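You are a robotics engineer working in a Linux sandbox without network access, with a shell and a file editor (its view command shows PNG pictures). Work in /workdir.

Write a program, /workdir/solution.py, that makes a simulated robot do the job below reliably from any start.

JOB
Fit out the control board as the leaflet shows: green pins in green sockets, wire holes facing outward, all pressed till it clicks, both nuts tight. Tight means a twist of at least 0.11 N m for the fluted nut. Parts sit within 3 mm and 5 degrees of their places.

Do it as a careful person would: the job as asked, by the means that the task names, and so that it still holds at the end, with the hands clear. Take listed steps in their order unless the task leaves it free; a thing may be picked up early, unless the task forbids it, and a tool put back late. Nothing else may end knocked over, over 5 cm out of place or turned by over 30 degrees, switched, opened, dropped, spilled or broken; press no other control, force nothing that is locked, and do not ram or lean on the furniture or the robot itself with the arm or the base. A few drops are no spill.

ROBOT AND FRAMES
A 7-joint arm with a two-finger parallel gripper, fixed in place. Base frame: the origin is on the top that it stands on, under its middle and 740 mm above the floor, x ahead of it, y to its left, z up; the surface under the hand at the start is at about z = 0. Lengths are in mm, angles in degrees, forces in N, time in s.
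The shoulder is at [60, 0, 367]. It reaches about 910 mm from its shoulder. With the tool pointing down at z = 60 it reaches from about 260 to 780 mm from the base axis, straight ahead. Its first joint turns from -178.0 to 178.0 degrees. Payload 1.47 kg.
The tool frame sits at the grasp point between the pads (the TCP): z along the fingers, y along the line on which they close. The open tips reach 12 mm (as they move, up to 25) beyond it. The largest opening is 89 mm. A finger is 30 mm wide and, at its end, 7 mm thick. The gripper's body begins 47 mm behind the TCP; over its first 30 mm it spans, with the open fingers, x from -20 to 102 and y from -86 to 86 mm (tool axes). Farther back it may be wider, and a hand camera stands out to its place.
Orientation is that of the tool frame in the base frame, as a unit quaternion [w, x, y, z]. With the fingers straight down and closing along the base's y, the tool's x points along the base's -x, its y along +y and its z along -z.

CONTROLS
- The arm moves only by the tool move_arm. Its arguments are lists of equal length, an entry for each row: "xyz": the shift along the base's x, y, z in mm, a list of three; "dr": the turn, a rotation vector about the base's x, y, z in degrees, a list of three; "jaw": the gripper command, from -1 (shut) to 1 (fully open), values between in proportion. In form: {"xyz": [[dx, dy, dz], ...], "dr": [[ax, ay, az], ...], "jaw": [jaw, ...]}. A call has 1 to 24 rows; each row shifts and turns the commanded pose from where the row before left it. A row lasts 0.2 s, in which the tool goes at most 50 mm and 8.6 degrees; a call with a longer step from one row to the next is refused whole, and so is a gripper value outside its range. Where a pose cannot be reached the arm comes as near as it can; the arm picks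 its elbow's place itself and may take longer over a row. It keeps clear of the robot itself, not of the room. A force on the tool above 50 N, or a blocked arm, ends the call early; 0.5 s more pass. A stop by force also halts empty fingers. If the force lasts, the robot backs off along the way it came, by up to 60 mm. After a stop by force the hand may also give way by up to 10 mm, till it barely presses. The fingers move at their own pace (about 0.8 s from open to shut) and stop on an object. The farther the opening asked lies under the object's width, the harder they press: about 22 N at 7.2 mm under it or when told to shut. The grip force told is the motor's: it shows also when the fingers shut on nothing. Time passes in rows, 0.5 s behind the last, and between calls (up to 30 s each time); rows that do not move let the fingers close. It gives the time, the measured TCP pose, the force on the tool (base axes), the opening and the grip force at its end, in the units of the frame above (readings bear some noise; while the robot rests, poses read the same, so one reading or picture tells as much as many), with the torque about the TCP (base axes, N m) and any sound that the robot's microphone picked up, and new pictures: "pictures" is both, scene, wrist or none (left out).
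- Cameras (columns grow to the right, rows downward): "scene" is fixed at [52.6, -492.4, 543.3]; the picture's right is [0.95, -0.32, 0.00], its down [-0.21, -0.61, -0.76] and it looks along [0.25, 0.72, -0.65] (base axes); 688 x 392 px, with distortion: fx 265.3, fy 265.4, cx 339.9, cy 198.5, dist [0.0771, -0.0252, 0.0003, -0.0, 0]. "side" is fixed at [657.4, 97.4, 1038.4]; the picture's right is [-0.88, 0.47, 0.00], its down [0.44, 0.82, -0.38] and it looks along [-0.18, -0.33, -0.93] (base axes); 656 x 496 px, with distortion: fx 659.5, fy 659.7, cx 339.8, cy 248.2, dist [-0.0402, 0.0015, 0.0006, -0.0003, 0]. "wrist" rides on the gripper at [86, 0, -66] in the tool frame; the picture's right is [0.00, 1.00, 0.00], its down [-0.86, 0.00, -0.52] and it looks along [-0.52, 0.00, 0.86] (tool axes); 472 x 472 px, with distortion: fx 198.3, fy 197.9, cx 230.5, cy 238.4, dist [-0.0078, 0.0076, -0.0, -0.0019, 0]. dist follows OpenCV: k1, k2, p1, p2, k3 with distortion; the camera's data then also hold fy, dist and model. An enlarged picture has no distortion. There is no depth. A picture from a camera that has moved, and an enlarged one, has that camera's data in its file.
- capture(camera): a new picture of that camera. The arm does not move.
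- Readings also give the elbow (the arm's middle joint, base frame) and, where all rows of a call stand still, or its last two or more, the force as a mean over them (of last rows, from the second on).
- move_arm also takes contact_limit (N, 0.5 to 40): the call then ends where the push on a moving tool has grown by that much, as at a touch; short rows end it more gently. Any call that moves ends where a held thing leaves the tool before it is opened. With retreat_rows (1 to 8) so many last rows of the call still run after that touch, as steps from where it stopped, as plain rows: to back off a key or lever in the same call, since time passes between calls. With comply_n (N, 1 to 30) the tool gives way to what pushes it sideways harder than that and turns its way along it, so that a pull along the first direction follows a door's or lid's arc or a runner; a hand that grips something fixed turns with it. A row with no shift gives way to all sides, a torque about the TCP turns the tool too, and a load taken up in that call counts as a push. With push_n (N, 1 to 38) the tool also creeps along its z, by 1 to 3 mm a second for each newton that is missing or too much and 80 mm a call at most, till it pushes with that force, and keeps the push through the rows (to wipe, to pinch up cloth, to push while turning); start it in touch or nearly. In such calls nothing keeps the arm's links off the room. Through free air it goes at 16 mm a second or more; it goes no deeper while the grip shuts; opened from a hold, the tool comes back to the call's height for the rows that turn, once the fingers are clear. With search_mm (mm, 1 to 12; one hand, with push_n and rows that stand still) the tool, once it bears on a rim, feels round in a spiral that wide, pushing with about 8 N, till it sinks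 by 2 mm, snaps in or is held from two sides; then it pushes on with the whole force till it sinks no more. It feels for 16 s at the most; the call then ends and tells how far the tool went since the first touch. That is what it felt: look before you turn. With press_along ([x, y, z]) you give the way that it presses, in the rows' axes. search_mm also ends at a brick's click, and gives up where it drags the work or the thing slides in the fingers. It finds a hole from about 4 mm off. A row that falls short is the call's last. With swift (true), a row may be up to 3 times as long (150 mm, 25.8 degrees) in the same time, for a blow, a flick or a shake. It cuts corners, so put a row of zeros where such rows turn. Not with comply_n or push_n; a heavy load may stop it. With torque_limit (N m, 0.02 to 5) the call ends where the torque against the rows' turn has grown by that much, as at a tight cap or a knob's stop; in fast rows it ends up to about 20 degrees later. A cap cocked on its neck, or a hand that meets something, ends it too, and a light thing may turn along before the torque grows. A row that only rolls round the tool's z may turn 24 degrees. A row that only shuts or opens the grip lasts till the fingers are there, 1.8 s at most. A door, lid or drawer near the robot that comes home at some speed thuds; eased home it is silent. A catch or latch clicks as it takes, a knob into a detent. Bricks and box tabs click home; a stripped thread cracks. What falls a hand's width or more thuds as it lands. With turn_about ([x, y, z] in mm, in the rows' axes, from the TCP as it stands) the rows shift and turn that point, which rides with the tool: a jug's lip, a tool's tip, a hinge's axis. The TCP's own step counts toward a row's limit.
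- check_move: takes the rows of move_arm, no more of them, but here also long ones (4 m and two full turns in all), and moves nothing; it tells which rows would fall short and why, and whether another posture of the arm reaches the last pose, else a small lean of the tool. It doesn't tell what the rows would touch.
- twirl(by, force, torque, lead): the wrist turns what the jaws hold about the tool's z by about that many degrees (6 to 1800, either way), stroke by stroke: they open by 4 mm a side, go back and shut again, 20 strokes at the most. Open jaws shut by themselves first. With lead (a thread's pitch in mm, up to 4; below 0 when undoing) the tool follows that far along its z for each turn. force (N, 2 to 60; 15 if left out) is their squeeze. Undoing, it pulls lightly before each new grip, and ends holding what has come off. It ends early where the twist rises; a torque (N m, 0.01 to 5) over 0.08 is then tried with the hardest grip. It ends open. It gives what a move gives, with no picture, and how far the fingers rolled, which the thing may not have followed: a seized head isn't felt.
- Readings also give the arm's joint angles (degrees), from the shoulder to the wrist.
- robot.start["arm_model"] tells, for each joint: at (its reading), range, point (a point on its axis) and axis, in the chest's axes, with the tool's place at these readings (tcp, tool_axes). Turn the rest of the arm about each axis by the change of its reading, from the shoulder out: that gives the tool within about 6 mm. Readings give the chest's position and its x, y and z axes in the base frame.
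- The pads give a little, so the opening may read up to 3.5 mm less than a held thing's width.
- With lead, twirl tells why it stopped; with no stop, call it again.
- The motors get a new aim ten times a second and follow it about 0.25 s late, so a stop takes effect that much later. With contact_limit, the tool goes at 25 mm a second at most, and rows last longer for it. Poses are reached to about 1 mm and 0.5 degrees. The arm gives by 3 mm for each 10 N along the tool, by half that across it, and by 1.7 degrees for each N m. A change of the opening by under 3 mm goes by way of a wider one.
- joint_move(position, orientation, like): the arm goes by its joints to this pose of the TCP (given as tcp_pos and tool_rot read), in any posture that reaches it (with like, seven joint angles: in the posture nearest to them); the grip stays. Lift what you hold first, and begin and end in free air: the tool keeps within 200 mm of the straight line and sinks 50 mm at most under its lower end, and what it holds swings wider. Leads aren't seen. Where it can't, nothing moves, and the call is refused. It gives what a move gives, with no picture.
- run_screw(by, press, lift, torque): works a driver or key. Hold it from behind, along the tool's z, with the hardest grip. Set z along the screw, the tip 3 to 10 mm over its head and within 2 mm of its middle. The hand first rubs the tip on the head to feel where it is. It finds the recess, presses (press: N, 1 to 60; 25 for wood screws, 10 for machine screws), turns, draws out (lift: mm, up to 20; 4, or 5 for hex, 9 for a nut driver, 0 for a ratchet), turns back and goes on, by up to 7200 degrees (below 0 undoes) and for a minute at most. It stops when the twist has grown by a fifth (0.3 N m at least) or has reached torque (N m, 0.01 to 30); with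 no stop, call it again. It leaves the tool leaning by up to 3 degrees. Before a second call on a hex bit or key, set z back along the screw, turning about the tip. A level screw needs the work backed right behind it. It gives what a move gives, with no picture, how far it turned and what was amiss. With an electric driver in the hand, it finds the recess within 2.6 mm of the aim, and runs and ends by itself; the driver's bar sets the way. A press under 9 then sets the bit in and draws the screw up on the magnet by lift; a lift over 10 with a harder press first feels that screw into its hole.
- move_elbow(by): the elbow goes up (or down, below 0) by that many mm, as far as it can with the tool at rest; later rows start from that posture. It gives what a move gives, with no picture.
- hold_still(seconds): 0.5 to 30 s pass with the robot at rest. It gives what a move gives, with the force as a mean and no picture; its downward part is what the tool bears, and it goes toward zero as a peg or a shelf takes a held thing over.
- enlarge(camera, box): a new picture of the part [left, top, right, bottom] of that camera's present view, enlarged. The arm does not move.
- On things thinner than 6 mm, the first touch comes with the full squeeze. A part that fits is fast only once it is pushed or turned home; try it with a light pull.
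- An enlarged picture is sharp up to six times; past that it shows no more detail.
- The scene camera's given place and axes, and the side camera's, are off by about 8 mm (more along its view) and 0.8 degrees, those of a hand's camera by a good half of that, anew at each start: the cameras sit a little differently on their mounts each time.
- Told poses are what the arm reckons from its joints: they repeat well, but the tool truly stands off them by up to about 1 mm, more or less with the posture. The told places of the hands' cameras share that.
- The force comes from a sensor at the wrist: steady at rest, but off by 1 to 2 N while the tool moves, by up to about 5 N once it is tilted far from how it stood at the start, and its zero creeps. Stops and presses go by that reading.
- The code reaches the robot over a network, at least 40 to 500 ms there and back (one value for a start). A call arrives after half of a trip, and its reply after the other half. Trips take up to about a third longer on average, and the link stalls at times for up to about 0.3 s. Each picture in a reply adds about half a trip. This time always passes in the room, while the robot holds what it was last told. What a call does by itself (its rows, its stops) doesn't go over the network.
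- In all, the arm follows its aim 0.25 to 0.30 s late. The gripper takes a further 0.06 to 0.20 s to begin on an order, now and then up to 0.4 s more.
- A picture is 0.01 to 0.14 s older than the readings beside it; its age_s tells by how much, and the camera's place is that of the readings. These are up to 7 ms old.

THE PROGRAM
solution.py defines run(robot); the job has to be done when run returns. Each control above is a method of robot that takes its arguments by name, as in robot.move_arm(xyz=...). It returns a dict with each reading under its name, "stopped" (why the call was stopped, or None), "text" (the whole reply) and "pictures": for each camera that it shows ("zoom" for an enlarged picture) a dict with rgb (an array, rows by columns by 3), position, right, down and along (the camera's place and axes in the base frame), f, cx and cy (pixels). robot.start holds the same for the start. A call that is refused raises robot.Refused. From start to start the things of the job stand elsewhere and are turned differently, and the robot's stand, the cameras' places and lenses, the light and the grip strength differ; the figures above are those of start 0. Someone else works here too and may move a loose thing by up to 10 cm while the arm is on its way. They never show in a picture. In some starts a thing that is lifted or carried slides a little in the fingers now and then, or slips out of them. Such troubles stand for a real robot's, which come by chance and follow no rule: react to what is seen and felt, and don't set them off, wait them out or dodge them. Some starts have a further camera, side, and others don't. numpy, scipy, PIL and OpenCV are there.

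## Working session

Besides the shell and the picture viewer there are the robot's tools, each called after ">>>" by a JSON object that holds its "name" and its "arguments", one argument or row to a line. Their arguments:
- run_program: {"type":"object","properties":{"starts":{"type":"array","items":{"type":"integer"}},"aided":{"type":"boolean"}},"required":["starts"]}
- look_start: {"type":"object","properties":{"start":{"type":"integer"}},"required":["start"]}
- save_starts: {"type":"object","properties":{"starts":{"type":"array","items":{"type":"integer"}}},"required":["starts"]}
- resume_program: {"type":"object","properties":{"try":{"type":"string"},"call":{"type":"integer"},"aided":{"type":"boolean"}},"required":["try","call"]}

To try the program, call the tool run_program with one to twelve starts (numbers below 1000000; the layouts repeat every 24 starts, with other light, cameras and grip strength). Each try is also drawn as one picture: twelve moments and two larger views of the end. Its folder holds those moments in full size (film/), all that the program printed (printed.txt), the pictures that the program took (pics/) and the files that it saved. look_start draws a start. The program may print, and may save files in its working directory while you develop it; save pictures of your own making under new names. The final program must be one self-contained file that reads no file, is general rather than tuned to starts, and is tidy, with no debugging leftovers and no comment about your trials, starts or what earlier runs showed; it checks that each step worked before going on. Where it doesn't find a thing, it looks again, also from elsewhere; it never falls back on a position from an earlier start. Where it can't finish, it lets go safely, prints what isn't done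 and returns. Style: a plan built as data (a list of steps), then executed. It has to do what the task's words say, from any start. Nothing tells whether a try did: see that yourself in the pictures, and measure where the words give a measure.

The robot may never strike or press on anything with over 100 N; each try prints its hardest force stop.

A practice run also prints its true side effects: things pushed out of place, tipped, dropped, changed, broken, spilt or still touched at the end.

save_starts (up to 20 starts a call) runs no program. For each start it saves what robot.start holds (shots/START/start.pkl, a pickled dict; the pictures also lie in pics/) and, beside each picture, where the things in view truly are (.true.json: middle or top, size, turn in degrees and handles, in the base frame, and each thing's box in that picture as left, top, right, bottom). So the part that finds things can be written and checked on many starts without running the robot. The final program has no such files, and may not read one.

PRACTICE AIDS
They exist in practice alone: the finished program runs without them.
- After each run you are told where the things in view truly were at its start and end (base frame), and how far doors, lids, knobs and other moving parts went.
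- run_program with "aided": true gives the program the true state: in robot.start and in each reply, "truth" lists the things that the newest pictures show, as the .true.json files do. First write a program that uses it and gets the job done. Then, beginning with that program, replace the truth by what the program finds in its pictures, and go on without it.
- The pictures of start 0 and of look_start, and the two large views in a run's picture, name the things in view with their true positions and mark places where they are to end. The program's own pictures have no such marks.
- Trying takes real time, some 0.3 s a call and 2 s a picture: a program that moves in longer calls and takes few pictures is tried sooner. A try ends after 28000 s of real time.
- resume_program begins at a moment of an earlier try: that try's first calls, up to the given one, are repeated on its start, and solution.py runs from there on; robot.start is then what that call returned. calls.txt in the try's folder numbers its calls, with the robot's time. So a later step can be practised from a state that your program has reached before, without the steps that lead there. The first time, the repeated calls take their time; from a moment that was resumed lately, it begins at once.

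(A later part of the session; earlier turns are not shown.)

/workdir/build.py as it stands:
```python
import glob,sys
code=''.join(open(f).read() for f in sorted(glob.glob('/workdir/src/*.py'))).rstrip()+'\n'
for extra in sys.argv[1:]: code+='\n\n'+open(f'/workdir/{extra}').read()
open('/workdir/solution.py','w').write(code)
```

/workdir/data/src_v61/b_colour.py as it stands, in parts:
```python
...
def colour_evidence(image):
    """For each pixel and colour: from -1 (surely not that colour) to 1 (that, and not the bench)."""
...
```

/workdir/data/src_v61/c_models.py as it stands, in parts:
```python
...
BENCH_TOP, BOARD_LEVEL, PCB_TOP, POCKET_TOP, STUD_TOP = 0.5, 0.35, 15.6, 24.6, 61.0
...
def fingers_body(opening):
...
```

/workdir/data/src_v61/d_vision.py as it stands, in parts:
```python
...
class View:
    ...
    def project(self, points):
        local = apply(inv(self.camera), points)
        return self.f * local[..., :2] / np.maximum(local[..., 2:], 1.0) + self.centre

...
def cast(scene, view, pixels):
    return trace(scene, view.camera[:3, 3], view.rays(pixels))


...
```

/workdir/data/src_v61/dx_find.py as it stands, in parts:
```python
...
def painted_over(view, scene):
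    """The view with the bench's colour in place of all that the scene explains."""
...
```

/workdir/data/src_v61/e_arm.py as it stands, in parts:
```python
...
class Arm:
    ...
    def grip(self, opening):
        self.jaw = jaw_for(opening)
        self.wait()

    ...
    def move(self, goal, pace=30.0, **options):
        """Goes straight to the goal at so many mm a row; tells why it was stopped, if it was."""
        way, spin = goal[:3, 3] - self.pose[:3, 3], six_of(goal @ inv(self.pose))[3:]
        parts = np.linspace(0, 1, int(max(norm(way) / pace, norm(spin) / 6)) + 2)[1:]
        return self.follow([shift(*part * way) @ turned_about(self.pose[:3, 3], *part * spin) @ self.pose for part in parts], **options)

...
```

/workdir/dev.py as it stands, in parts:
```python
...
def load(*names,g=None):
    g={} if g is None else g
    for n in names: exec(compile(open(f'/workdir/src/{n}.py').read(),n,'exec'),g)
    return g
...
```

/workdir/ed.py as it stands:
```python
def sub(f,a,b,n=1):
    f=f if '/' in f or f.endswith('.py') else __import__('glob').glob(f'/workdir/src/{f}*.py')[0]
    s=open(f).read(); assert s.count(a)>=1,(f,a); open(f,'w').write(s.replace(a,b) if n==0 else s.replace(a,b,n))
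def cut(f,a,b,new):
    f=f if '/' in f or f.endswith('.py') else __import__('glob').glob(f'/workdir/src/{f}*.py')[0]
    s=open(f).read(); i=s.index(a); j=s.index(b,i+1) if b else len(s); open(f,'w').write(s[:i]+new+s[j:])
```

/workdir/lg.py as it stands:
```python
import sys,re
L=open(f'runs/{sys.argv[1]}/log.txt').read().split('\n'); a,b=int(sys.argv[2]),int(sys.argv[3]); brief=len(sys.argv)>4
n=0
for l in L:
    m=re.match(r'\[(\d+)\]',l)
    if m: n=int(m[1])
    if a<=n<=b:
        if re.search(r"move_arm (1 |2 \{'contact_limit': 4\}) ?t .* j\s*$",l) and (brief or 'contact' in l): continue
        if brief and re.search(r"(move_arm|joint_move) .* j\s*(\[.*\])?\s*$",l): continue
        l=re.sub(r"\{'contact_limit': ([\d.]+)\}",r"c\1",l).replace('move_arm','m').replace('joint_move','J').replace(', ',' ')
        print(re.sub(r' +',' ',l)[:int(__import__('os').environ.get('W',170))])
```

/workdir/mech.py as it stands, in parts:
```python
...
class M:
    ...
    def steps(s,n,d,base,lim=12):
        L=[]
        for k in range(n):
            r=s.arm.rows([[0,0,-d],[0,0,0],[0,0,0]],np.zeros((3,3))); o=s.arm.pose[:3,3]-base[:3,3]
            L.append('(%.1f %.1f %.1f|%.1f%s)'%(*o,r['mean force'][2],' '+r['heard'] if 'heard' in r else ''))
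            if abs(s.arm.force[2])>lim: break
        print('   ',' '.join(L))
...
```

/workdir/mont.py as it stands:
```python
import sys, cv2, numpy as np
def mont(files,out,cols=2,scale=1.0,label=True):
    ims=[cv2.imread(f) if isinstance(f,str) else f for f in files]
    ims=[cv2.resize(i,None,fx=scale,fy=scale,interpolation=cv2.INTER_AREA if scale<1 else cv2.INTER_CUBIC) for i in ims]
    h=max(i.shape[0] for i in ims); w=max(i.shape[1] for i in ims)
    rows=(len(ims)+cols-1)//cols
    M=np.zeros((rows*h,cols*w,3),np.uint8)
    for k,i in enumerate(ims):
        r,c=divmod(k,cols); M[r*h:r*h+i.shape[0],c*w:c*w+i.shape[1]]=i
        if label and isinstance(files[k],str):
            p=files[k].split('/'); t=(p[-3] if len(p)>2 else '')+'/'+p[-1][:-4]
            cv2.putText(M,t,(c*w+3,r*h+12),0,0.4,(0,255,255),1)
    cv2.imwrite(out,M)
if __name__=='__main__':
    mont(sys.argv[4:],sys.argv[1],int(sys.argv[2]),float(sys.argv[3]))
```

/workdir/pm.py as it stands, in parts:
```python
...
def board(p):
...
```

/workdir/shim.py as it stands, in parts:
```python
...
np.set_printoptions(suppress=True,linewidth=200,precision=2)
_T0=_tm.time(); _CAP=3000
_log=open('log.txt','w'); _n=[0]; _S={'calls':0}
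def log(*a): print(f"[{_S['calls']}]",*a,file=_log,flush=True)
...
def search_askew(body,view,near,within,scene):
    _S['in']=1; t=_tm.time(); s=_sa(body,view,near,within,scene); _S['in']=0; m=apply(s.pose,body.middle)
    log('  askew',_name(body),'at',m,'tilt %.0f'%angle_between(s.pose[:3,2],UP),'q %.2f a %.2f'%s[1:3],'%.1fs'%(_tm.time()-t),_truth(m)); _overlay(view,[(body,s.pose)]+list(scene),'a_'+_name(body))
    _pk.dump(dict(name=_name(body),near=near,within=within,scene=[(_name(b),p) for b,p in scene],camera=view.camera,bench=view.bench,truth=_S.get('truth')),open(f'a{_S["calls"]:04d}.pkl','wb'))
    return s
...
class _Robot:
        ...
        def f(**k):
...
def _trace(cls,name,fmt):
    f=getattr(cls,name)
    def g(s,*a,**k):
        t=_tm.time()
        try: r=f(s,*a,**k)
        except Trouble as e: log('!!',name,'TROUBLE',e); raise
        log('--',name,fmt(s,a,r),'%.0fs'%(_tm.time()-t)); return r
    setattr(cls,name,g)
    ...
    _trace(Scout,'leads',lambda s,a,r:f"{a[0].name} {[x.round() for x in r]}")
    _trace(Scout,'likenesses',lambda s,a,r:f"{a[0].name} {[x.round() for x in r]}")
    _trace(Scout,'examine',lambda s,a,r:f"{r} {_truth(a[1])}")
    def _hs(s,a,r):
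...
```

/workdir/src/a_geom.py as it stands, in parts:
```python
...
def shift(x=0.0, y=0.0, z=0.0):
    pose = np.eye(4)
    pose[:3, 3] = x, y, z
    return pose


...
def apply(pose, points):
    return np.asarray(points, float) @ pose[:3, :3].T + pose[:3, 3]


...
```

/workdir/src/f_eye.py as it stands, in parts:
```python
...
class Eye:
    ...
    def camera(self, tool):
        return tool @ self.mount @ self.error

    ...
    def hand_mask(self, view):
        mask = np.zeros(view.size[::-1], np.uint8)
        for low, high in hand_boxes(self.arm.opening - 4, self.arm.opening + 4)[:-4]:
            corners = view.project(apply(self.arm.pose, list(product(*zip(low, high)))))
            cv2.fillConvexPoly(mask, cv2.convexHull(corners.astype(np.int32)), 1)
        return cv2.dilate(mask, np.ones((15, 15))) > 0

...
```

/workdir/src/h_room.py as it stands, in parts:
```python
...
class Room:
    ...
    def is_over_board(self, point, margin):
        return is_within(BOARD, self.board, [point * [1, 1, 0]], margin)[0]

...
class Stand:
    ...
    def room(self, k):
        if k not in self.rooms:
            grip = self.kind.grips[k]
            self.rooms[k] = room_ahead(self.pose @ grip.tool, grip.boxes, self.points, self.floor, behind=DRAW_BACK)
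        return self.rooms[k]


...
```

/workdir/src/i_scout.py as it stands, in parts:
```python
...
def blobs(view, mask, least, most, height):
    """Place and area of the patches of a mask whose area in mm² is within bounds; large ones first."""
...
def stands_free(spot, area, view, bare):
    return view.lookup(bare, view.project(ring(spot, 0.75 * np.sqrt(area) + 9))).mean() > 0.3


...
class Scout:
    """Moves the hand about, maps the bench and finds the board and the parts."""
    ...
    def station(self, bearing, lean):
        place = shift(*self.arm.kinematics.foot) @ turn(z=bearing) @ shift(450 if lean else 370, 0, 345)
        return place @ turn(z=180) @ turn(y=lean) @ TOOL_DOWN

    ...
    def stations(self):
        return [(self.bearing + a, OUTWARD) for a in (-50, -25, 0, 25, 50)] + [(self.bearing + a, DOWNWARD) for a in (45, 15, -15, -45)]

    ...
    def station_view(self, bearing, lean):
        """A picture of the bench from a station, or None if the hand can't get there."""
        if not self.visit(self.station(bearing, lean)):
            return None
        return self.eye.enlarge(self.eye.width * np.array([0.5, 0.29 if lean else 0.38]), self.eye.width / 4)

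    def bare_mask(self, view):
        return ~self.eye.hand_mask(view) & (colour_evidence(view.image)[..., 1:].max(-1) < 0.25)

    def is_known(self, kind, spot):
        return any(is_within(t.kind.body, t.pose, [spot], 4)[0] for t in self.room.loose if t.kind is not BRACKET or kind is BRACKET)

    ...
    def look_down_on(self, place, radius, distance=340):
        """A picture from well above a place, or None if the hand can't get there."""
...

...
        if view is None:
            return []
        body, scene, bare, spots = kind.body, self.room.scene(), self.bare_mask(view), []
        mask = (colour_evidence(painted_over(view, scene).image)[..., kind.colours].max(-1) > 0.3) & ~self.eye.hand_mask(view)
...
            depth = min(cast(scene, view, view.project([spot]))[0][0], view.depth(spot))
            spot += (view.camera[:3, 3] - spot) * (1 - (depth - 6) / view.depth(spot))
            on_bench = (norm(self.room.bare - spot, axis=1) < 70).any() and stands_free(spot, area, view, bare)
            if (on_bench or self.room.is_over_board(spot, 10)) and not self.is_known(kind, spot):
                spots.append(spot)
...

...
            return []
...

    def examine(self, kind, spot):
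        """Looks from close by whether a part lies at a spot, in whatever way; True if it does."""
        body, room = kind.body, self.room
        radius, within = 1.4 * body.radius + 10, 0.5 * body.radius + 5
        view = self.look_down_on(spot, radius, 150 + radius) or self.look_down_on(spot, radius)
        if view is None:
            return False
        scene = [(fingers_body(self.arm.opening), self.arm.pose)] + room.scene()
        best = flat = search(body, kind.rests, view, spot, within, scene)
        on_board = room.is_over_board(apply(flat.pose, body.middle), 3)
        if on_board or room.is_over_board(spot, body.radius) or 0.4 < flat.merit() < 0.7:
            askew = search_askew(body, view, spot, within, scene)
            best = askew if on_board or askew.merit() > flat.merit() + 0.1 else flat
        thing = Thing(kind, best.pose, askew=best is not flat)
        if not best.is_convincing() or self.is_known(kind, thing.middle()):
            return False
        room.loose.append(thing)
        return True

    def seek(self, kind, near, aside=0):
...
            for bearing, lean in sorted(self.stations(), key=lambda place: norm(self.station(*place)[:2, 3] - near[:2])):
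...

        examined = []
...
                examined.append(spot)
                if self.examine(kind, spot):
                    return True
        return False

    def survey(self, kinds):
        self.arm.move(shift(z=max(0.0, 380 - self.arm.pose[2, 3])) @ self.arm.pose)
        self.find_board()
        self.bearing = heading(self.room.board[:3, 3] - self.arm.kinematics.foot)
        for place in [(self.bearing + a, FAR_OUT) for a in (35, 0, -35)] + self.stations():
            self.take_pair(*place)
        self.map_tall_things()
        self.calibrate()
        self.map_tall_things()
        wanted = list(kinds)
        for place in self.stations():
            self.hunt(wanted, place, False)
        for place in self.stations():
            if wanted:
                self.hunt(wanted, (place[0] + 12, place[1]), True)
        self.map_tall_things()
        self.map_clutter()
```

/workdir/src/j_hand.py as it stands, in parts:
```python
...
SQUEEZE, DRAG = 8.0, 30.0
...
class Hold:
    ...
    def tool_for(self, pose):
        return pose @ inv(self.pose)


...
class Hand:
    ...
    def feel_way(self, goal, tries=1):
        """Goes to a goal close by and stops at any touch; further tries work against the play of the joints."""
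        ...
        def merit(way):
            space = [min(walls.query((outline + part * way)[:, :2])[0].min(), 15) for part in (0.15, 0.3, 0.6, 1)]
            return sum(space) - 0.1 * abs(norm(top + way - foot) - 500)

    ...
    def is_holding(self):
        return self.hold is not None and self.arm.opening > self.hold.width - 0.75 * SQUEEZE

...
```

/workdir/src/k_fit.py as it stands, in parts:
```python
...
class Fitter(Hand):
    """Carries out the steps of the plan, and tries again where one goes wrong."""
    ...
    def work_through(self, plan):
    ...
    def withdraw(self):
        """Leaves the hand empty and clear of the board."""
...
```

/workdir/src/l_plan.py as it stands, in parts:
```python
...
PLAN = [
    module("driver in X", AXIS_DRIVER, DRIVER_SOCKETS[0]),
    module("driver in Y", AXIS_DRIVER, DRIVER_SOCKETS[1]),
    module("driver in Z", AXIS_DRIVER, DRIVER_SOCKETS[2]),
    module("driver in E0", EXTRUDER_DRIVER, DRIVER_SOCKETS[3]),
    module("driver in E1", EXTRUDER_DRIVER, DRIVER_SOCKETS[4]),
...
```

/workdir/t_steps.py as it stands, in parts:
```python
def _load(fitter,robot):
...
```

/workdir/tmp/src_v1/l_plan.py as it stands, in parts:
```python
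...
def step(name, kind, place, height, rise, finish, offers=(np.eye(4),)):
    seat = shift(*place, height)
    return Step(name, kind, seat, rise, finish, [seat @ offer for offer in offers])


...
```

View /workdir/tmp/m.png

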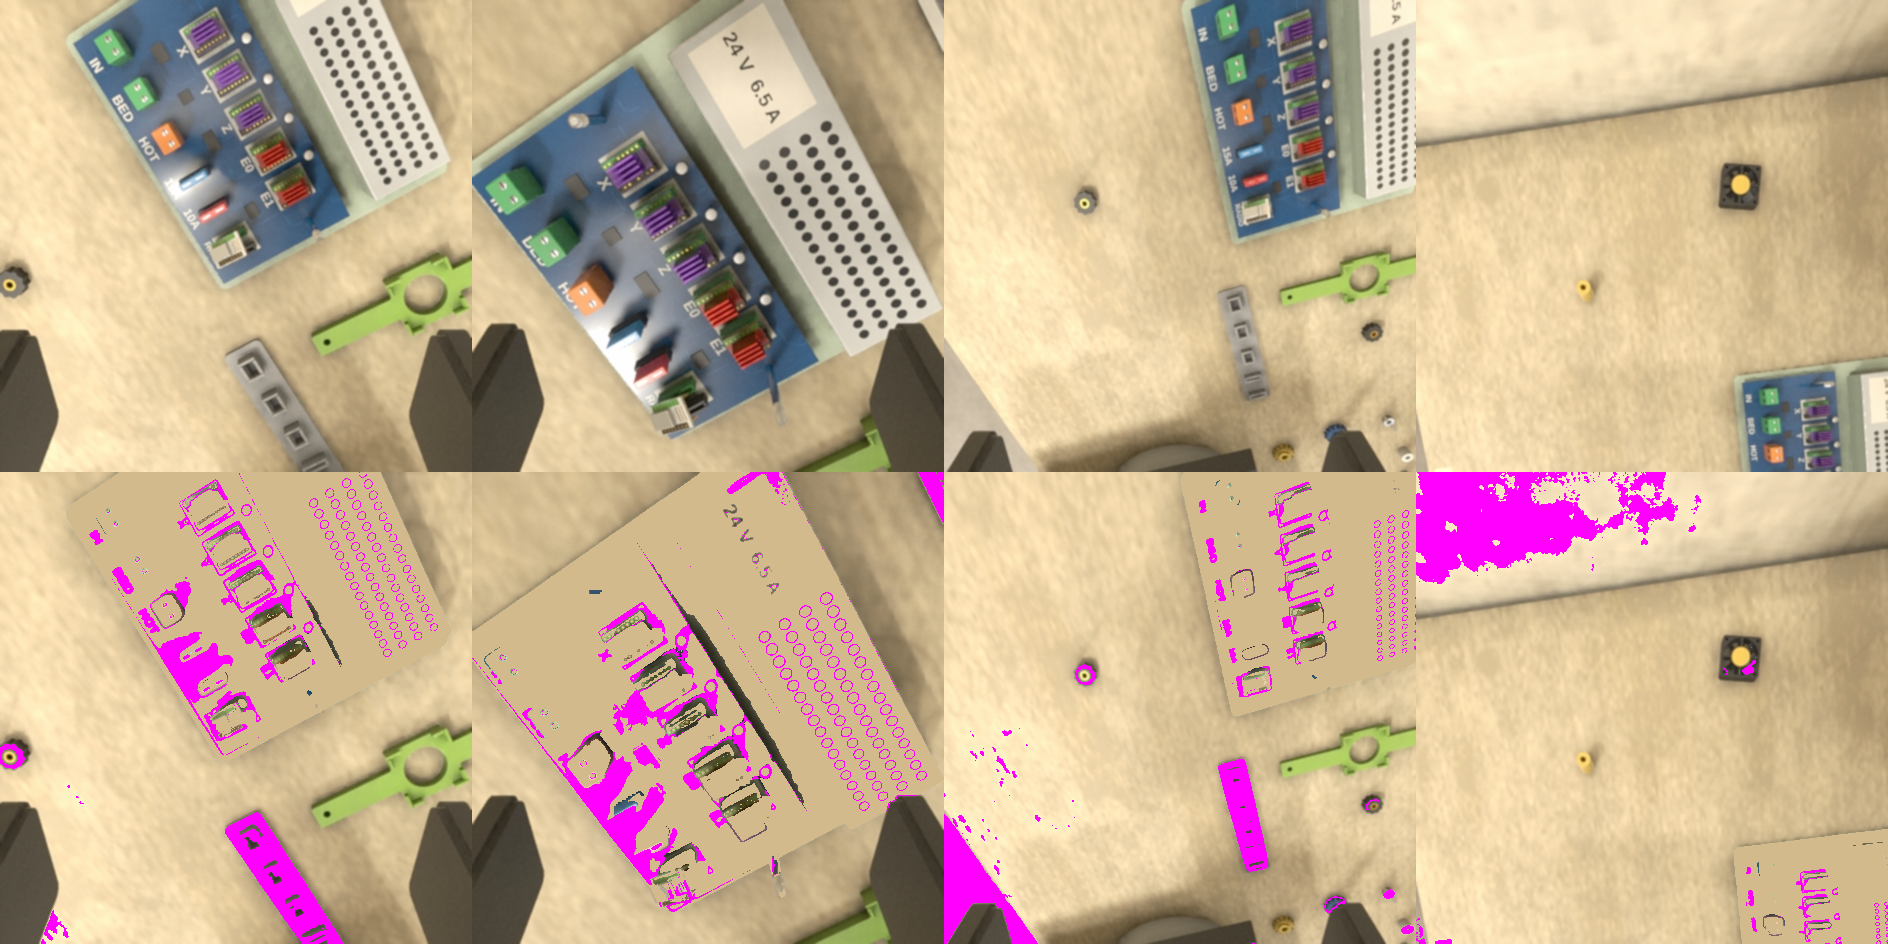

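```bash
cd /workdir && cat > tmp/e.py <<'EOF'
import sys; sys.path.insert(0,'/workdir')
from ed import *
cut('i_scout','    def leads','    def examine','''    def leads(self, kind, view, near):
        """The places of patches of the kind's colour that nothing known explains, on the bench or on the board; near ones first."""
        if view is None:
            return []
        body, scene, bare, spots = kind.body, self.room.scene(), self.bare_mask(view), []
        mask = (colour_evidence(painted_over(view, scene).image)[..., kind.colours].max(-1) > 0.3) & ~self.eye.hand_mask(view)
        for spot, area in blobs(view, ndimage.binary_opening(mask, np.ones((3, 3))), 0.15 * body.radius ** 2, 4 * body.radius ** 2, 0):
            depth = min(cast(scene, view, view.project([spot]))[0][0], view.depth(spot))
            spot += (view.camera[:3, 3] - spot) * (1 - (depth - 6) / view.depth(spot))
            on_bench = (norm(self.room.bare - spot, axis=1) < 70).any() and stands_free(spot, area, view, bare)
            if (on_bench or self.room.is_over_board(spot, 10)) and not self.is_known(kind, spot):
                spots.append(spot)
        return sorted(spots, key=lambda spot: norm((spot - near)[:2]))[:4]

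    def likenesses(self, kind, place):
        """Where something on the board round a place is shaped like the part, if anywhere."""
        place = np.r_[place[:2], PCB_TOP + 12]
        view = self.room.is_over_board(place, 10) and self.look_down_on(place, kind.body.radius + 40, kind.body.radius + 190)
        if not view:
            return []
        sighting = search_askew(kind.body, view, place, 35, [(fingers_body(self.arm.opening), self.arm.pose)] + self.room.scene())
        return [apply(sighting.pose, kind.body.middle)] if sighting.merit() > 0.4 else []

''')
cut('i_scout','    def seek','    def survey','''    def seek(self, kind, near, aside=0):
        """Looks again for a part: round a place, on the board, from every station, then closely all over the board; True if it is found."""
        def spots():
            yield from self.likenesses(kind, near)
            yield from self.leads(kind, self.look_down_on(near, 170), near)
            yield from self.leads(kind, self.look_down_on(self.room.board[:3, 3], 130, 240), near)
            for bearing, lean in sorted(self.stations(), key=lambda place: norm(self.station(*place)[:2, 3] - near[:2])):
                yield from self.leads(kind, self.station_view(bearing + aside, lean), near)
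            tiles = apply(self.room.board, list(product((-62, 0, 62), (-58, 0, 58), [0])))
            for tile in sorted(tiles, key=lambda tile: norm(tile - near)):
                yield from self.likenesses(kind, tile + aside)

        examined = []
        for spot in spots():
            if all(norm(spot - other) > 10 for other in examined):
                examined.append(spot)
                if self.examine(kind, spot):
                    return True
        return False

''')
sub('/workdir/shim.py',"    _trace(Scout,'examine'","    _trace(Scout,'likenesses',lambda s,a,r:f\"{a[0].name} {[x.round() for x in r]}\")\n    _trace(Scout,'examine'")
EOF
python3 tmp/e.py; cat > t_x.py <<'EOF'
def run(robot):
    """drop harness: steps.txt = {key: (steps, [(step, mode), ...])}; mode low / hover / away"""
    robot=_Robot(robot); f=Fitter(robot); _load(f,robot); arm=f.arm; t=_tm.time()
    cfg=eval(open('/workdir/steps.txt').read()); key=int(round(robot.start['tcp_pos'][0])); steps,drops=cfg.get(key,cfg[None]); drops=list(drops)
    rng=np.random.default_rng(key+cfg.get('seed',0)); line=Fitter.line_up; seek=Scout.seek
    def line_drop(s,step,seat):
        k=PLAN.index(step); mine=[d for d in drops if d[0]==k]
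        if mine:
            drops.remove(mine[0]); mode=mine[0][1]
            if mode=='low': s.feel_way(s.hold.tool_for(s.room.board@shift(z=step.rise+rng.uniform(5,30))@seat))
            if mode=='away':
                p=apply(s.room.board,[rng.uniform(-75,75),rng.uniform(-70,60),rng.uniform(100,140)]); arm.move(shift(*(p-arm.pose[:3,3]))@arm.pose)
            w=s.hold.width; arm.grip(w+6); arm.grip(w-SQUEEZE); log('DROPPED',step.name,mode,'at',_hp(s))
            if s.is_holding(): arm.grip(w+25); arm.grip(w-SQUEEZE)
        return line(s,step,seat)
    Fitter.line_up=line_drop
    try: f.work_through([PLAN[k] for k in steps])
    except (Trouble,Defeat) as e: print('NOT DONE',e)
    f.withdraw(); print('real %.0f'%(_tm.time()-t))
EOF
python3 - <<'EOF'
import pickle
for s in (26,28,29,32): print(s,pickle.load(open(f'/workdir/data/w7_{s}.pkl','rb'))['start']['tcp_pos'])
EOF
cat t_steps.py | tail -9
```

```text
26 [-56.4, 420.7, 262.1]
28 [160.7, -404.1, 352.0]
29 [461.0, 42.0, 275.9]
32 [374.1, -220.5, 279.5]
    fitter.arm.move(shift(z=max(0.0, 380 - fitter.arm.pose[2, 3])) @ fitter.arm.pose)
    T=fitter.scout.station(w['bearing']+30,OUTWARD); fitter.arm.swing(room.posture(T),T)
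def run(robot):
    robot=_Robot(robot); t=_tm.time(); fitter=Fitter(robot); _load(fitter,robot)
    try:
        fitter.work_through([PLAN[k] for k in eval(open('/workdir/steps.txt').read())])
    except (Trouble,Defeat) as e: print('NOT DONE',e)
    fitter.withdraw()
    print('real %.0f'%(_tm.time()-t))
```

```bash
cd /workdir && cat > steps.txt <<'EOF'
{None:([],[]),
 -56:(list(range(11)),[(1,'hover'),(4,'low'),(6,'hover'),(8,'low'),(10,'low'),(10,'hover'),(10,'away')]),
 161:([0,2,4,7,10,11,12,13,14,15,16],[(10,'away'),(10,'hover'),(11,'hover'),(12,'low'),(13,'low'),(14,'hover'),(15,'low'),(16,'hover')])}
EOF
sed -i 's/_CAP=3000/_CAP=2100/' shim.py; python3 build.py shim.py t_steps.py t_x.py
```

```text
(no output)
```

>>> {"name": "run_program", "arguments": {
  "starts": [26,28],
  "aided": true
}}

```text
start 26: the program crashed; ended at 5 s after 3 calls; force stops 0; side effects: none; picture: runs/031_start26/film.png
truly, at the start (base frame, mm): control board middle [278.0, 411.0, 31.0], turned -83.0 degrees; tall spacer middle [341.0, 698.0, 16.0], turned -126.0 degrees; tall spacer middle [344.0, 631.0, 16.0], turned 167.0 degrees; fan bracket middle [345.0, 235.0, 7.0], turned -2.0 degrees; axis driver middle [320.0, 753.0, 11.0], turned -112.0 degrees; axis driver middle [76.0, 521.0, 11.0], turned -86.0 degrees; axis driver middle [403.0, 553.0, 11.0], turned -44.0 degrees; extruder driver middle [315.0, 586.0, 11.0], turned 72.0 degrees; extruder driver middle [138.0, 585.0, 11.0], turned 111.0 degrees; radio module middle [190.0, 746.0, 7.0], turned 136.0 degrees; terminal block middle [292.0, 102.0, 12.0], turned -44.0 degrees; terminal block middle [65.0, 220.0, 12.0], turned -89.0 degrees; terminal block middle [272.0, 183.0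, 12.0], turned 70.0 degrees; flat fuse middle [140.0, 503.0, 3.0], turned -97.0 degrees; flat fuse middle [102.0, 282.0, 3.0], turned 163.0 degrees; fluted nut middle [377.0, 67.0, 6.0], turned -72.0 degrees
truly, at the end (base frame, mm): control board middle [278.0, 411.0, 31.0], turned -83.0 degrees; tall spacer middle [341.0, 698.0, 16.0], turned -126.0 degrees; tall spacer middle [344.0, 631.0, 16.0], turned 167.0 degrees; fan bracket middle [345.0, 235.0, 7.0], turned -2.0 degrees; axis driver middle [320.0, 753.0, 11.0], turned -112.0 degrees; axis driver middle [76.0, 521.0, 11.0], turned -86.0 degrees; axis driver middle [403.0, 553.0, 11.0], turned -44.0 degrees; extruder driver middle [315.0, 586.0, 11.0], turned 72.0 degrees; extruder driver middle [138.0, 585.0, 11.0], turned 111.0 degrees; radio module middle [190.0, 746.0, 7.0], turned 136.0 degrees; terminal block middle [292.0, 102.0, 12.0], turned -44.0 degrees; terminal block middle [65.0, 220.0, 12.0], turned -89.0 degrees; terminal block middle [272.0, 183.0, 12.0], turned 70.0 degrees; flat fuse middle [140.0, 503.0, 3.0], turned -97.0 degrees; flat fuse middle [102.0, 282.0, 3.0], turned 163.0 degrees; fluted nut middle [377.0, 67.0, 6.0], turned -72.0 degrees
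Traceback (most recent call last):
  File "solution.py", line 2377, in run
    rng=np.random.default_rng(key+cfg.get('seed',0)); line=Fitter.line_up; seek=Scout.seek
  File "numpy/random/_generator.pyx", line 5082, in numpy.random._generator.default_rng
  File "numpy/random/_pcg64.pyx", line 123, in numpy.random._pcg64.PCG64.__init__
  File "numpy/random/bit_generator.pyx", line 535, in numpy.random.bit_generator.BitGenerator.__init__
  File "numpy/random/bit_generator.pyx", line 315, in numpy.random.bit_generator.SeedSequence.__init__
  File "numpy/random/bit_generator.pyx", line 389, in numpy.random.bit_generator.SeedSequence.get_assembled_entropy
  File "numpy/random/bit_generator.pyx", line 140, in numpy.random.bit_generator._coerce_to_uint32_array
  File "numpy/random/bit_generator.pyx", line 70, in numpy.random.bit_generator._int_to_uint32_array
ValueError: expected non-negative integer

start 28: the program ran to its end; ended at 2004 s after 858 calls; force stops 0; side effects: none; picture: runs/031_start28/film.png
truly, at the start (base frame, mm): control board middle [450.0, -263.0, 31.0], turned 180.0 degrees; tall spacer middle [522.0, -92.0, 16.0], turned 18.0 degrees; tall spacer middle [661.0, -312.0, 16.0], turned -108.0 degrees; fan bracket middle [303.0, -291.0, 7.0], turned -89.0 degrees; axis driver middle [542.0, -138.0, 11.0], turned 53.0 degrees; axis driver middle [619.0, -255.0, 11.0], turned 81.0 degrees; axis driver middle [461.0, -384.0, 11.0], turned 25.0 degrees; extruder driver middle [689.0, -181.0, 11.0], turned -78.0 degrees; extruder driver middle [624.0, -364.0, 11.0], turned -35.0 degrees; radio module middle [760.0, -198.0, 7.0], turned 105.0 degrees; terminal block middle [415.0, -112.0, 12.0], turned 104.0 degrees; terminal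 block middle [569.0, -101.0, 12.0], turned -28.0 degrees; terminal block middle [248.0, -103.0, 12.0], turned -6.0 degrees; flat fuse middle [478.0, -91.0, 3.0], turned -108.0 degrees; flat fuse middle [347.0, -112.0, 3.0], turned 67.0 degrees; fluted nut middle [217.0, -260.0, 6.0], turned -113.0 degrees
truly, at the end (base frame, mm): control board middle [450.0, -263.0, 31.0], turned 180.0 degrees; tall spacer middle [522.0, -92.0, 16.0], turned 18.0 degrees; tall spacer middle [661.0, -312.0, 16.0], turned -108.0 degrees; fan bracket middle [303.0, -291.0, 7.0], turned -89.0 degrees; axis driver middle [504.0, -253.0, 29.0], turned 180.0 degrees; axis driver middle [450.0, -253.0, 29.0], turned 180.0 degrees; axis driver middle [461.0, -384.0, 11.0], turned 25.0 degrees; extruder driver middle [770.0, -142.0, 11.0], turned -69.0 degrees; extruder driver middle [396.0, -253.0, 29.0], turned 180.0 degrees; radio module middle [380.0, -203.0, 28.0], turned 180.0 degrees; terminal block middle [415.0, -112.0, 12.0], turned 104.0 degrees; terminal block middle [569.0, -101.0, 12.0], turned -28.0 degrees; terminal block middle [464.0, -202.0, 28.0], turned -180.0 degrees; flat fuse middle [478.0, -91.0, 3.0], turned -108.0 degrees; flat fuse middle [347.0, -112.0, 3.0], turned 67.0 degrees; fluted nut middle [217.0, -260.0, 6.0], turned -113.0 degrees
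driver in E1: the extruder driver is not where it was expected
radio module: the radio module has slipped out of the fingers
radio module: the radio module has slipped out of the fingers
NOT DONE no radio module was found
real 1753
```

```bash
cd /workdir; sed -i 's/default_rng(key+/default_rng(abs(key)+/' t_x.py; grep -n "DROPPED" runs/031_start28/log.txt | cut -c1-150; n=$(grep -m1 DROPPED runs/031_start28/log.txt | sed 's/\[\([0-9]*\)\].*/\1/'); W=190 python3 lg.py 031_start28 $n $((n+175)) b | grep -v "sight \|slide " | head -70
```

```text
240:[170] DROPPED radio module away at [ 458.16 -286.22   87.47]
461:[329] DROPPED radio module hover at [ 380.98 -202.56  115.5 ]
[170] DROPPED radio module away at [ 458.16 -286.22 87.47]
[170] !! check_hold TROUBLE the radio module has slipped out of the fingers
[170] !! line_up TROUBLE the radio module has slipped out of the fingers
[170] !! attempt TROUBLE the radio module has slipped out of the fingers
[173] J t 293.9 [474.9 -261.5 256.0] F [-0.3 -0.1 0.1] w 17.2 0.0 j [-59 0 27 134 0 30 0] DEV 27 
[180] askew RADIO at [ 457.21 -244.76 54.8 ] tilt 47 q 0.07 a 0.32 9.0s TRUE axis driver d [ -7.21 -8.24 -25.8 ] yaw 180.0 tilt 0
[180] -- likenesses radio module [] 11s
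[184] -- leads radio module [array([ 439. -282. 12.]) array([ 481. -275. 22.]) array([ 463. -260. 22.]) array([ 436. -259. 22.])] 1s
[188] search RADIO 6 at [ 442.2 -286.65 8.83] yaw -64 tilt 90 q 0.63 a 0.65 1.7s
[188] askew RADIO at [ 445.81 -286.81 19.93] tilt 78 q 0.50 a 0.47 13.0s TRUE radio module d [-2.81 -1.19 -5.93] yaw 91.0 tilt 92
[188] -- examine True TRUE radio module d [ 3.61 -5.83 2.13] yaw 91.0 tilt 92 18s
[188] -- seek radio module True 35s
[188] -- recover 39s
[188] -- standing_in False 0s
[188] -- choose radio module: at [ 445.81 -286.81 19.93] lean 60/None w 26.5 cost 0.8 ROUGH 4s
[195] search RADIO 6 at [ 443.87 -285.16 17.43] yaw 28 tilt 90 q 0.71 a 0.59 1.6s
[195] -- look_again flip q 0.71/0.58 a 0.59/-0.12 yaw 28 TRUE radio module d [-0.87 -2.84 -3.43] yaw 91.0 tilt 92 3s
[195] -- choose radio module: at [ 443.87 -285.16 17.43] lean 30/None w 24.9 cost -0.8 ROUGH 3s
[202] search RADIO 1 at [ 435.02 -273.29 15.88] yaw 17 tilt 0 q 0.12 a 0.34 0.5s
[202] -- look_again flip q 0.62/0.58 a 0.53/0.13 yaw 130 TRUE radio module d [-1.98 0.29 -3.51] yaw 91.0 tilt 92 2s
[204] -- look_again flip q 0.67/0.59 a 0.65/0.03 yaw 146 TRUE radio module d [-1.01 -0.57 -3.48] yaw 91.0 tilt 92 1s
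[210] -- close_on vs plan [ 0.18 0. -0.31 0.08 0.19 -0.13] marks 724 z 17.7 TRUE radio module d [-0.48 -0.85 -3.5 ] yaw 106.0 tilt 92 5s
[217] m 24 c2.5 t 400.8 [443.9 8.8 37.4] F [-0.2 -0.4 0.5] w 24.8 20.7 j stopped in row 9: TOUCH 
[220] -- lay_aside 13s
[220] -- likenesses radio module [] 0s
[224] -- leads radio module [array([435. 8. 6.]) array([416. 167. 6.])] 1s
[228] search RADIO 6 at [434.44 7.96 7.29] yaw -0 tilt 180 q 0.81 a 0.70 1.5s
[228] -- examine True TRUE radio module d [-0.71 -0.07 1.2 ] yaw 0.0 tilt 180 4s
[228] -- seek radio module True 7s
[228] -- choose radio module: at [434.44 7.96 7.29] lean 60/41 w 16.6 cost 5.3 TIP 1s
[234] search RADIO 1 at [433.81 11.18 7.19] yaw -0 tilt 0 q 0.22 a 0.30 0.4s
[234] -- look_again flip q 0.83/0.79 a 0.76/0.25 yaw -0 TRUE radio module d [ 0.02 -1.11 -0.29] yaw 0.0 tilt 180 1s
[236] -- look_again flip q 0.84/0.82 a 0.81/0.27 yaw -0 TRUE radio module d [ 0.19 -0.8 -0.29] yaw 0.0 tilt 180 1s
[239] m 8 c2.5 t 437.0 [434.3 27.7 25.1] F [-0.1 -0.2 0.4] w 23.5 0.0 j stopped in row 8: TOUCH 
[242] -- close_on vs plan [ 0.51 0.1 -0.69 -0.09 0.11 0.05] marks 484 z 12.9 TRUE radio module d [-0.19 -0.46 0.84] yaw 0.0 tilt 180 5s
[249] -- check_hold TRUE radio module d [ 0.03 -0.86 -0.01] yaw -89.0 tilt 79 1s
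[253] m 14 c2.5 t 462.3 [571.3 8.6 28.7] F [0.1 0.3 0.7] w 16.8 18.9 j stopped in row 12: TOUCH 
[257] search RADIO 1 at [609.31 9.88 7.13] yaw -88 tilt 0 q 0.33 a -0.19 0.4s
[257] -- look_again flip q 0.77/0.76 a 0.51/-0.27 yaw -90 TRUE radio module d [ 0.19 -0.78 0.29] yaw -90.0 tilt 67 1s
[257] -- set_down 18s
[257] -- choose radio module: at [590.81 8.78 10.71] lean 15/None w 16.6 cost -3.1 ROUGH 2s
[261] search RADIO 1 at [592.52 7.54 7.2 ] yaw -34 tilt 0 q 0.09 a -0.59 0.4s
[261] -- look_again flip q 0.79/0.66 a 0.51/0.01 yaw -90 TRUE radio module d [-1.13 -0.3 0.27] yaw -90.0 tilt 67 1s
[263] -- look_again flip q 0.72/0.61 a 0.67/0.32 yaw -90 TRUE radio module d [-1.26 -0.38 0.24] yaw -90.0 tilt 67 1s
[268] -- close_on vs plan [-0.12 0.37 -0.26 0.03 0.05 -0.14] marks 263 z 8.0 TRUE radio module d [-1.32 -0.92 0.24] yaw -89.0 tilt 67 3s
[275] m 24 c2.5 t 512.6 [444.1 8.8 35.3] F [0.1 -0.4 0.2] w 16.8 20.2 j stopped in row 10: TOUCH 
[278] -- lay_aside 15s
[278] -- likenesses radio module [] 0s
[282] -- leads radio module [array([446. 9. 6.])] 1s
[286] search RADIO 6 at [450.73 8.98 11.53] yaw 92 tilt 70 q 0.63 a 0.45 1.5s
[286] -- examine True TRUE radio module d [ 3.46 -0.86 5.28] yaw 92.0 tilt 67 4s
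[286] -- seek radio module True 6s
[286] -- choose radio module: at [450.73 8.98 11.53] lean 40/30 w 16.6 cost 2.6 STAGE 1s
[290] search RADIO 1 at [452.69 8.88 7.22] yaw 90 tilt 0 q 0.28 a 0.35 0.4s
[290] -- look_again flip q 0.88/0.58 a 0.52/-0.92 yaw 92 TRUE radio module d [ 0.58 -0.93 -0.53] yaw 92.0 tilt 67 1s
[292] -- look_again flip q 0.65/0.43 a 0.55/-0.94 yaw 91 TRUE radio module d [ 2.54 -0.56 -0.53] yaw 92.0 tilt 67 1s
[296] m 8 c2.5 t 546.8 [428.5 8.3 28.6] F [0.2 0.1 0.5] w 23.1 0.0 j stopped in row 7: TOUCH 
[299] -- close_on vs plan [-1.58 0.09 0.03 -0.01 -0.03 -0.02] marks 497 z 8.5 TRUE radio module d [ 1.07 -0.59 0.18] yaw 91.0 tilt 67 5s
[304] -- check_hold TRUE radio module d [-0.45 -0.26 -0.84] yaw 90.0 tilt 3 1s
[307] m 14 c2.5 t 570.7 [602.7 8.8 32.9] F [0.0 0.0 0.3] w 16.8 21.1 j stopped in row 8: TOUCH 
[311] search RADIO 1 at [593.34 8.78 7.22] yaw 90 tilt 0 q 0.88 a 0.62 0.4s
[311] -- look_again flip q 0.88/0.36 a 0.62/0.03 yaw 90 TRUE radio module d [-1.34 0.22 -0.2 ] yaw 90.0 tilt 0 1s
[311] -- set_down 16s
[311] -- choose radio module: at [593.34 8.78 7.2 ] lean 0/0 w 24.9 cost 1.0 0s
[315] search RADIO 1 at [593.29 9.34 7.23] yaw 90 tilt 0 q 0.87 a 0.27 0.5s
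[315] -- look_again flip q 0.87/0.54 a 0.28/-0.25 yaw 90 TRUE radio module d [-1.29 -0.33 -0.2 ] yaw 90.0 tilt 0 2s
[317] -- look_again flip q 0.84/0.56 a 0.18/-0.38 yaw 90 TRUE radio module d [-1.4 -0.63 -0.2 ] yaw 90.0 tilt 0 1s
[323] -- close_on vs plan [-0.16 0.13 0.19 -0.02 -0.04 0.22] marks 699 z 0.5 TRUE radio module d [-1.1 -0.24 -0.2 ] yaw 90.0 tilt 0 4s
[329] DROPPED radio module hover at [ 380.98 -202.56 115.5 ]
[329] !! check_hold TROUBLE the radio module has slipped out of the fingers
```

```bash
cd /workdir && W=170 python3 lg.py 031_start28 329 860 b | grep "askew\|liken\|leads" | head -40; ls runs/031_start28/v03[34]*; python3 mont.py tmp/m.png 3 1 $(ls runs/031_start28/v03[34]*RADIO* | head -3)
```

```text
[337] askew RADIO at [ 419.24 -205.63 31.08] tilt 14 q 0.16 a 0.36 6.8s TRUE radio module d [-39.24 2.63 -3.08] yaw 180.0 tilt 19
[337] -- likenesses radio module [] 9s
[341] -- leads radio module [array([ 379. -199. 31.]) array([ 383. -184. 22.]) array([ 397. -177. 12.]) array([ 425. -235. 22.])] 1s
[345] askew RADIO at [ 383.58 -204.66 36.88] tilt 52 q 0.33 a 0.31 11.7s TRUE radio module d [-3.58 1.66 -8.88] yaw 180.0 tilt 19
[349] askew RADIO at [ 383.94 -198.44 35.59] tilt 35 q 0.40 a 0.37 12.7s TRUE radio module d [-3.94 -4.56 -7.59] yaw 180.0 tilt 19
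[353] askew RADIO at [ 411.49 -190.82 35.85] tilt 89 q 0.21 a 0.02 11.5s TRUE radio module d [-31.49 -12.18 -7.85] yaw 180.0 tilt 19
[357] askew RADIO at [ 426.69 -233.92 30.47] tilt 98 q 0.15 a -0.39 11.5s TRUE axis driver d [ 23.31 -19.08 -1.47] yaw 180.0 tilt 0
[361] -- leads radio module [array([ 400. -225. 22.]) array([ 401. -238. 21.]) array([ 427. -237. 21.]) array([ 453. -238. 22.])] 1s
[365] askew RADIO at [ 419.9 -225.38 28.76] tilt 120 q 0.08 a -0.05 10.3s TRUE extruder driver d [-23.9 -27.62 0.24] yaw 180.0 tilt 0
[369] askew RADIO at [ 418.38 -235.41 29.33] tilt 98 q 0.12 a -0.34 10.9s TRUE extruder driver d [-22.38 -17.59 -0.33] yaw 180.0 tilt 0
[373] askew RADIO at [ 453.84 -222.95 30.96] tilt 102 q 0.12 a 0.01 10.5s TRUE terminal block d [10.16 20.95 -2.96] yaw -180.0 tilt 0
[376] -- leads radio module [array([ 473. -248. 30.]) array([ 495. -184. 22.]) array([ 511. -224. 23.])] 1s
[380] askew RADIO at [ 460.43 -249.36 41.04] tilt 88 q 0.21 a -0.76 13.1s TRUE axis driver d [-10.43 -3.64 -12.04] yaw 180.0 tilt 0
[384] askew RADIO at [ 497.61 -181.94 29.49] tilt 95 q 0.28 a -0.47 10.2s TRUE terminal block d [-33.61 -20.06 -1.49] yaw -180.0 tilt 0
[388] askew RADIO at [ 512.37 -229.39 27.81] tilt 63 q 0.11 a -0.32 9.6s TRUE axis driver d [ -8.37 -23.61 1.19] yaw 180.0 tilt 0
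[391] -- leads radio module [array([ 377. -203. 31.]) array([ 412. -185. 22.]) array([ 375. -250. 67.]) array([ 436. -185. 22.])] 1s
[395] askew RADIO at [ 414.17 -181.7 29.8 ] tilt 97 q 0.16 a -0.56 10.2s TRUE radio module d [-34.17 -21.3 -1.8 ] yaw 180.0 tilt 19
[399] askew RADIO at [ 363.79 -221.04 27.68] tilt 76 q 0.25 a 0.11 10.3s TRUE radio module d [16.21 18.04 0.32] yaw 180.0 tilt 19
[403] askew RADIO at [ 438.55 -182.92 29.86] tilt 98 q 0.18 a -0.47 10.4s TRUE terminal block d [ 25.45 -19.08 -1.86] yaw -180.0 tilt 0
[406] -- leads radio module [array([ 380. -218. 22.]) array([ 395. -226. 24.]) array([ 411. -186. 22.]) array([ 397. -238. 22.])] 1s
[410] askew RADIO at [ 381.74 -201.1 35.66] tilt 53 q 0.16 a 0.19 10.0s TRUE radio module d [-1.74 -1.9 -7.66] yaw 180.0 tilt 19
[413] -- leads radio module [array([ 467. -183. 22.]) array([ 496. -183. 22.]) array([863. -88. 7.]) array([ 869. -100. 7.])] 1s
[417] askew RADIO at [ 470.64 -181.41 29.77] tilt 95 q 0.15 a -0.53 9.6s TRUE terminal block d [ -6.64 -20.59 -1.77] yaw -180.0 tilt 0
[420] -- leads radio module [] 1s
[423] -- leads radio module [array([ 377. -201. 31.]) array([ 412. -180. 22.]) array([ 435. -180. 22.]) array([239. 208. 5.])] 1s
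[430] -- leads radio module [array([ 57. -228. 5.]) array([ 66. -315. 6.]) array([ 67. -372. 6.]) array([ -5. -79. 4.])] 1s
[449] -- leads radio module [array([558. 222. 6.]) array([636. 193. 6.]) array([618. 212. 6.]) array([650. 207. 6.])] 1s
[468] -- leads radio module [array([ 321. -567. 6.]) array([ 324. -579. 6.]) array([ 318. -598. 6.])] 1s
[472] askew RADIO at [ 422.44 -208.61 28.5 ] tilt 42 q 0.09 a 0.38 7.1s TRUE terminal block d [41.56 6.61 -0.5 ] yaw -180.0 tilt 0
[472] -- likenesses radio module [] 9s
[476] askew RADIO at [ 423.76 -276.02 27.25] tilt 44 q 0.19 a 0.37 7.6s TRUE control board d [26.24 13.02 3.75] yaw 180.0 tilt 0
[476] -- likenesses radio module [] 11s
[480] askew RADIO at [ 483.31 -220.01 28.38] tilt 43 q 0.10 a 0.36 7.3s TRUE terminal block d [-19.31 18.01 -0.38] yaw -180.0 tilt 0
[480] -- likenesses radio module [] 11s
[484] askew RADIO at [ 454.47 -228.46 52.45] tilt 42 q 0.10 a 0.32 7.6s TRUE axis driver d [ -4.47 -24.54 -23.45] yaw 180.0 tilt 0
[484] -- likenesses radio module [] 11s
[488] askew RADIO at [ 375.74 -274.97 25.26] tilt 38 q 0.13 a 0.23 7.4s TRUE extruder driver d [20.26 21.97 3.74] yaw 180.0 tilt 0
[488] -- likenesses radio module [] 11s
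[492] askew RADIO at [ 500.99 -184.35 30.19] tilt 100 q 0.15 a -0.02 6.5s TRUE terminal block d [-36.99 -17.65 -2.19] yaw -180.0 tilt 0
[492] -- likenesses radio module [] 10s
runs/031_start28/v0333_BOARD.jpg
runs/031_start28/v0337_a_RADIO.jpg
runs/031_start28/v0345_a_RADIO.jpg
runs/031_start28/v0345_s_RADIO.jpg
runs/031_start28/v0349_a_RADIO.jpg
runs/031_start28/v0349_s_RADIO.jpg
```

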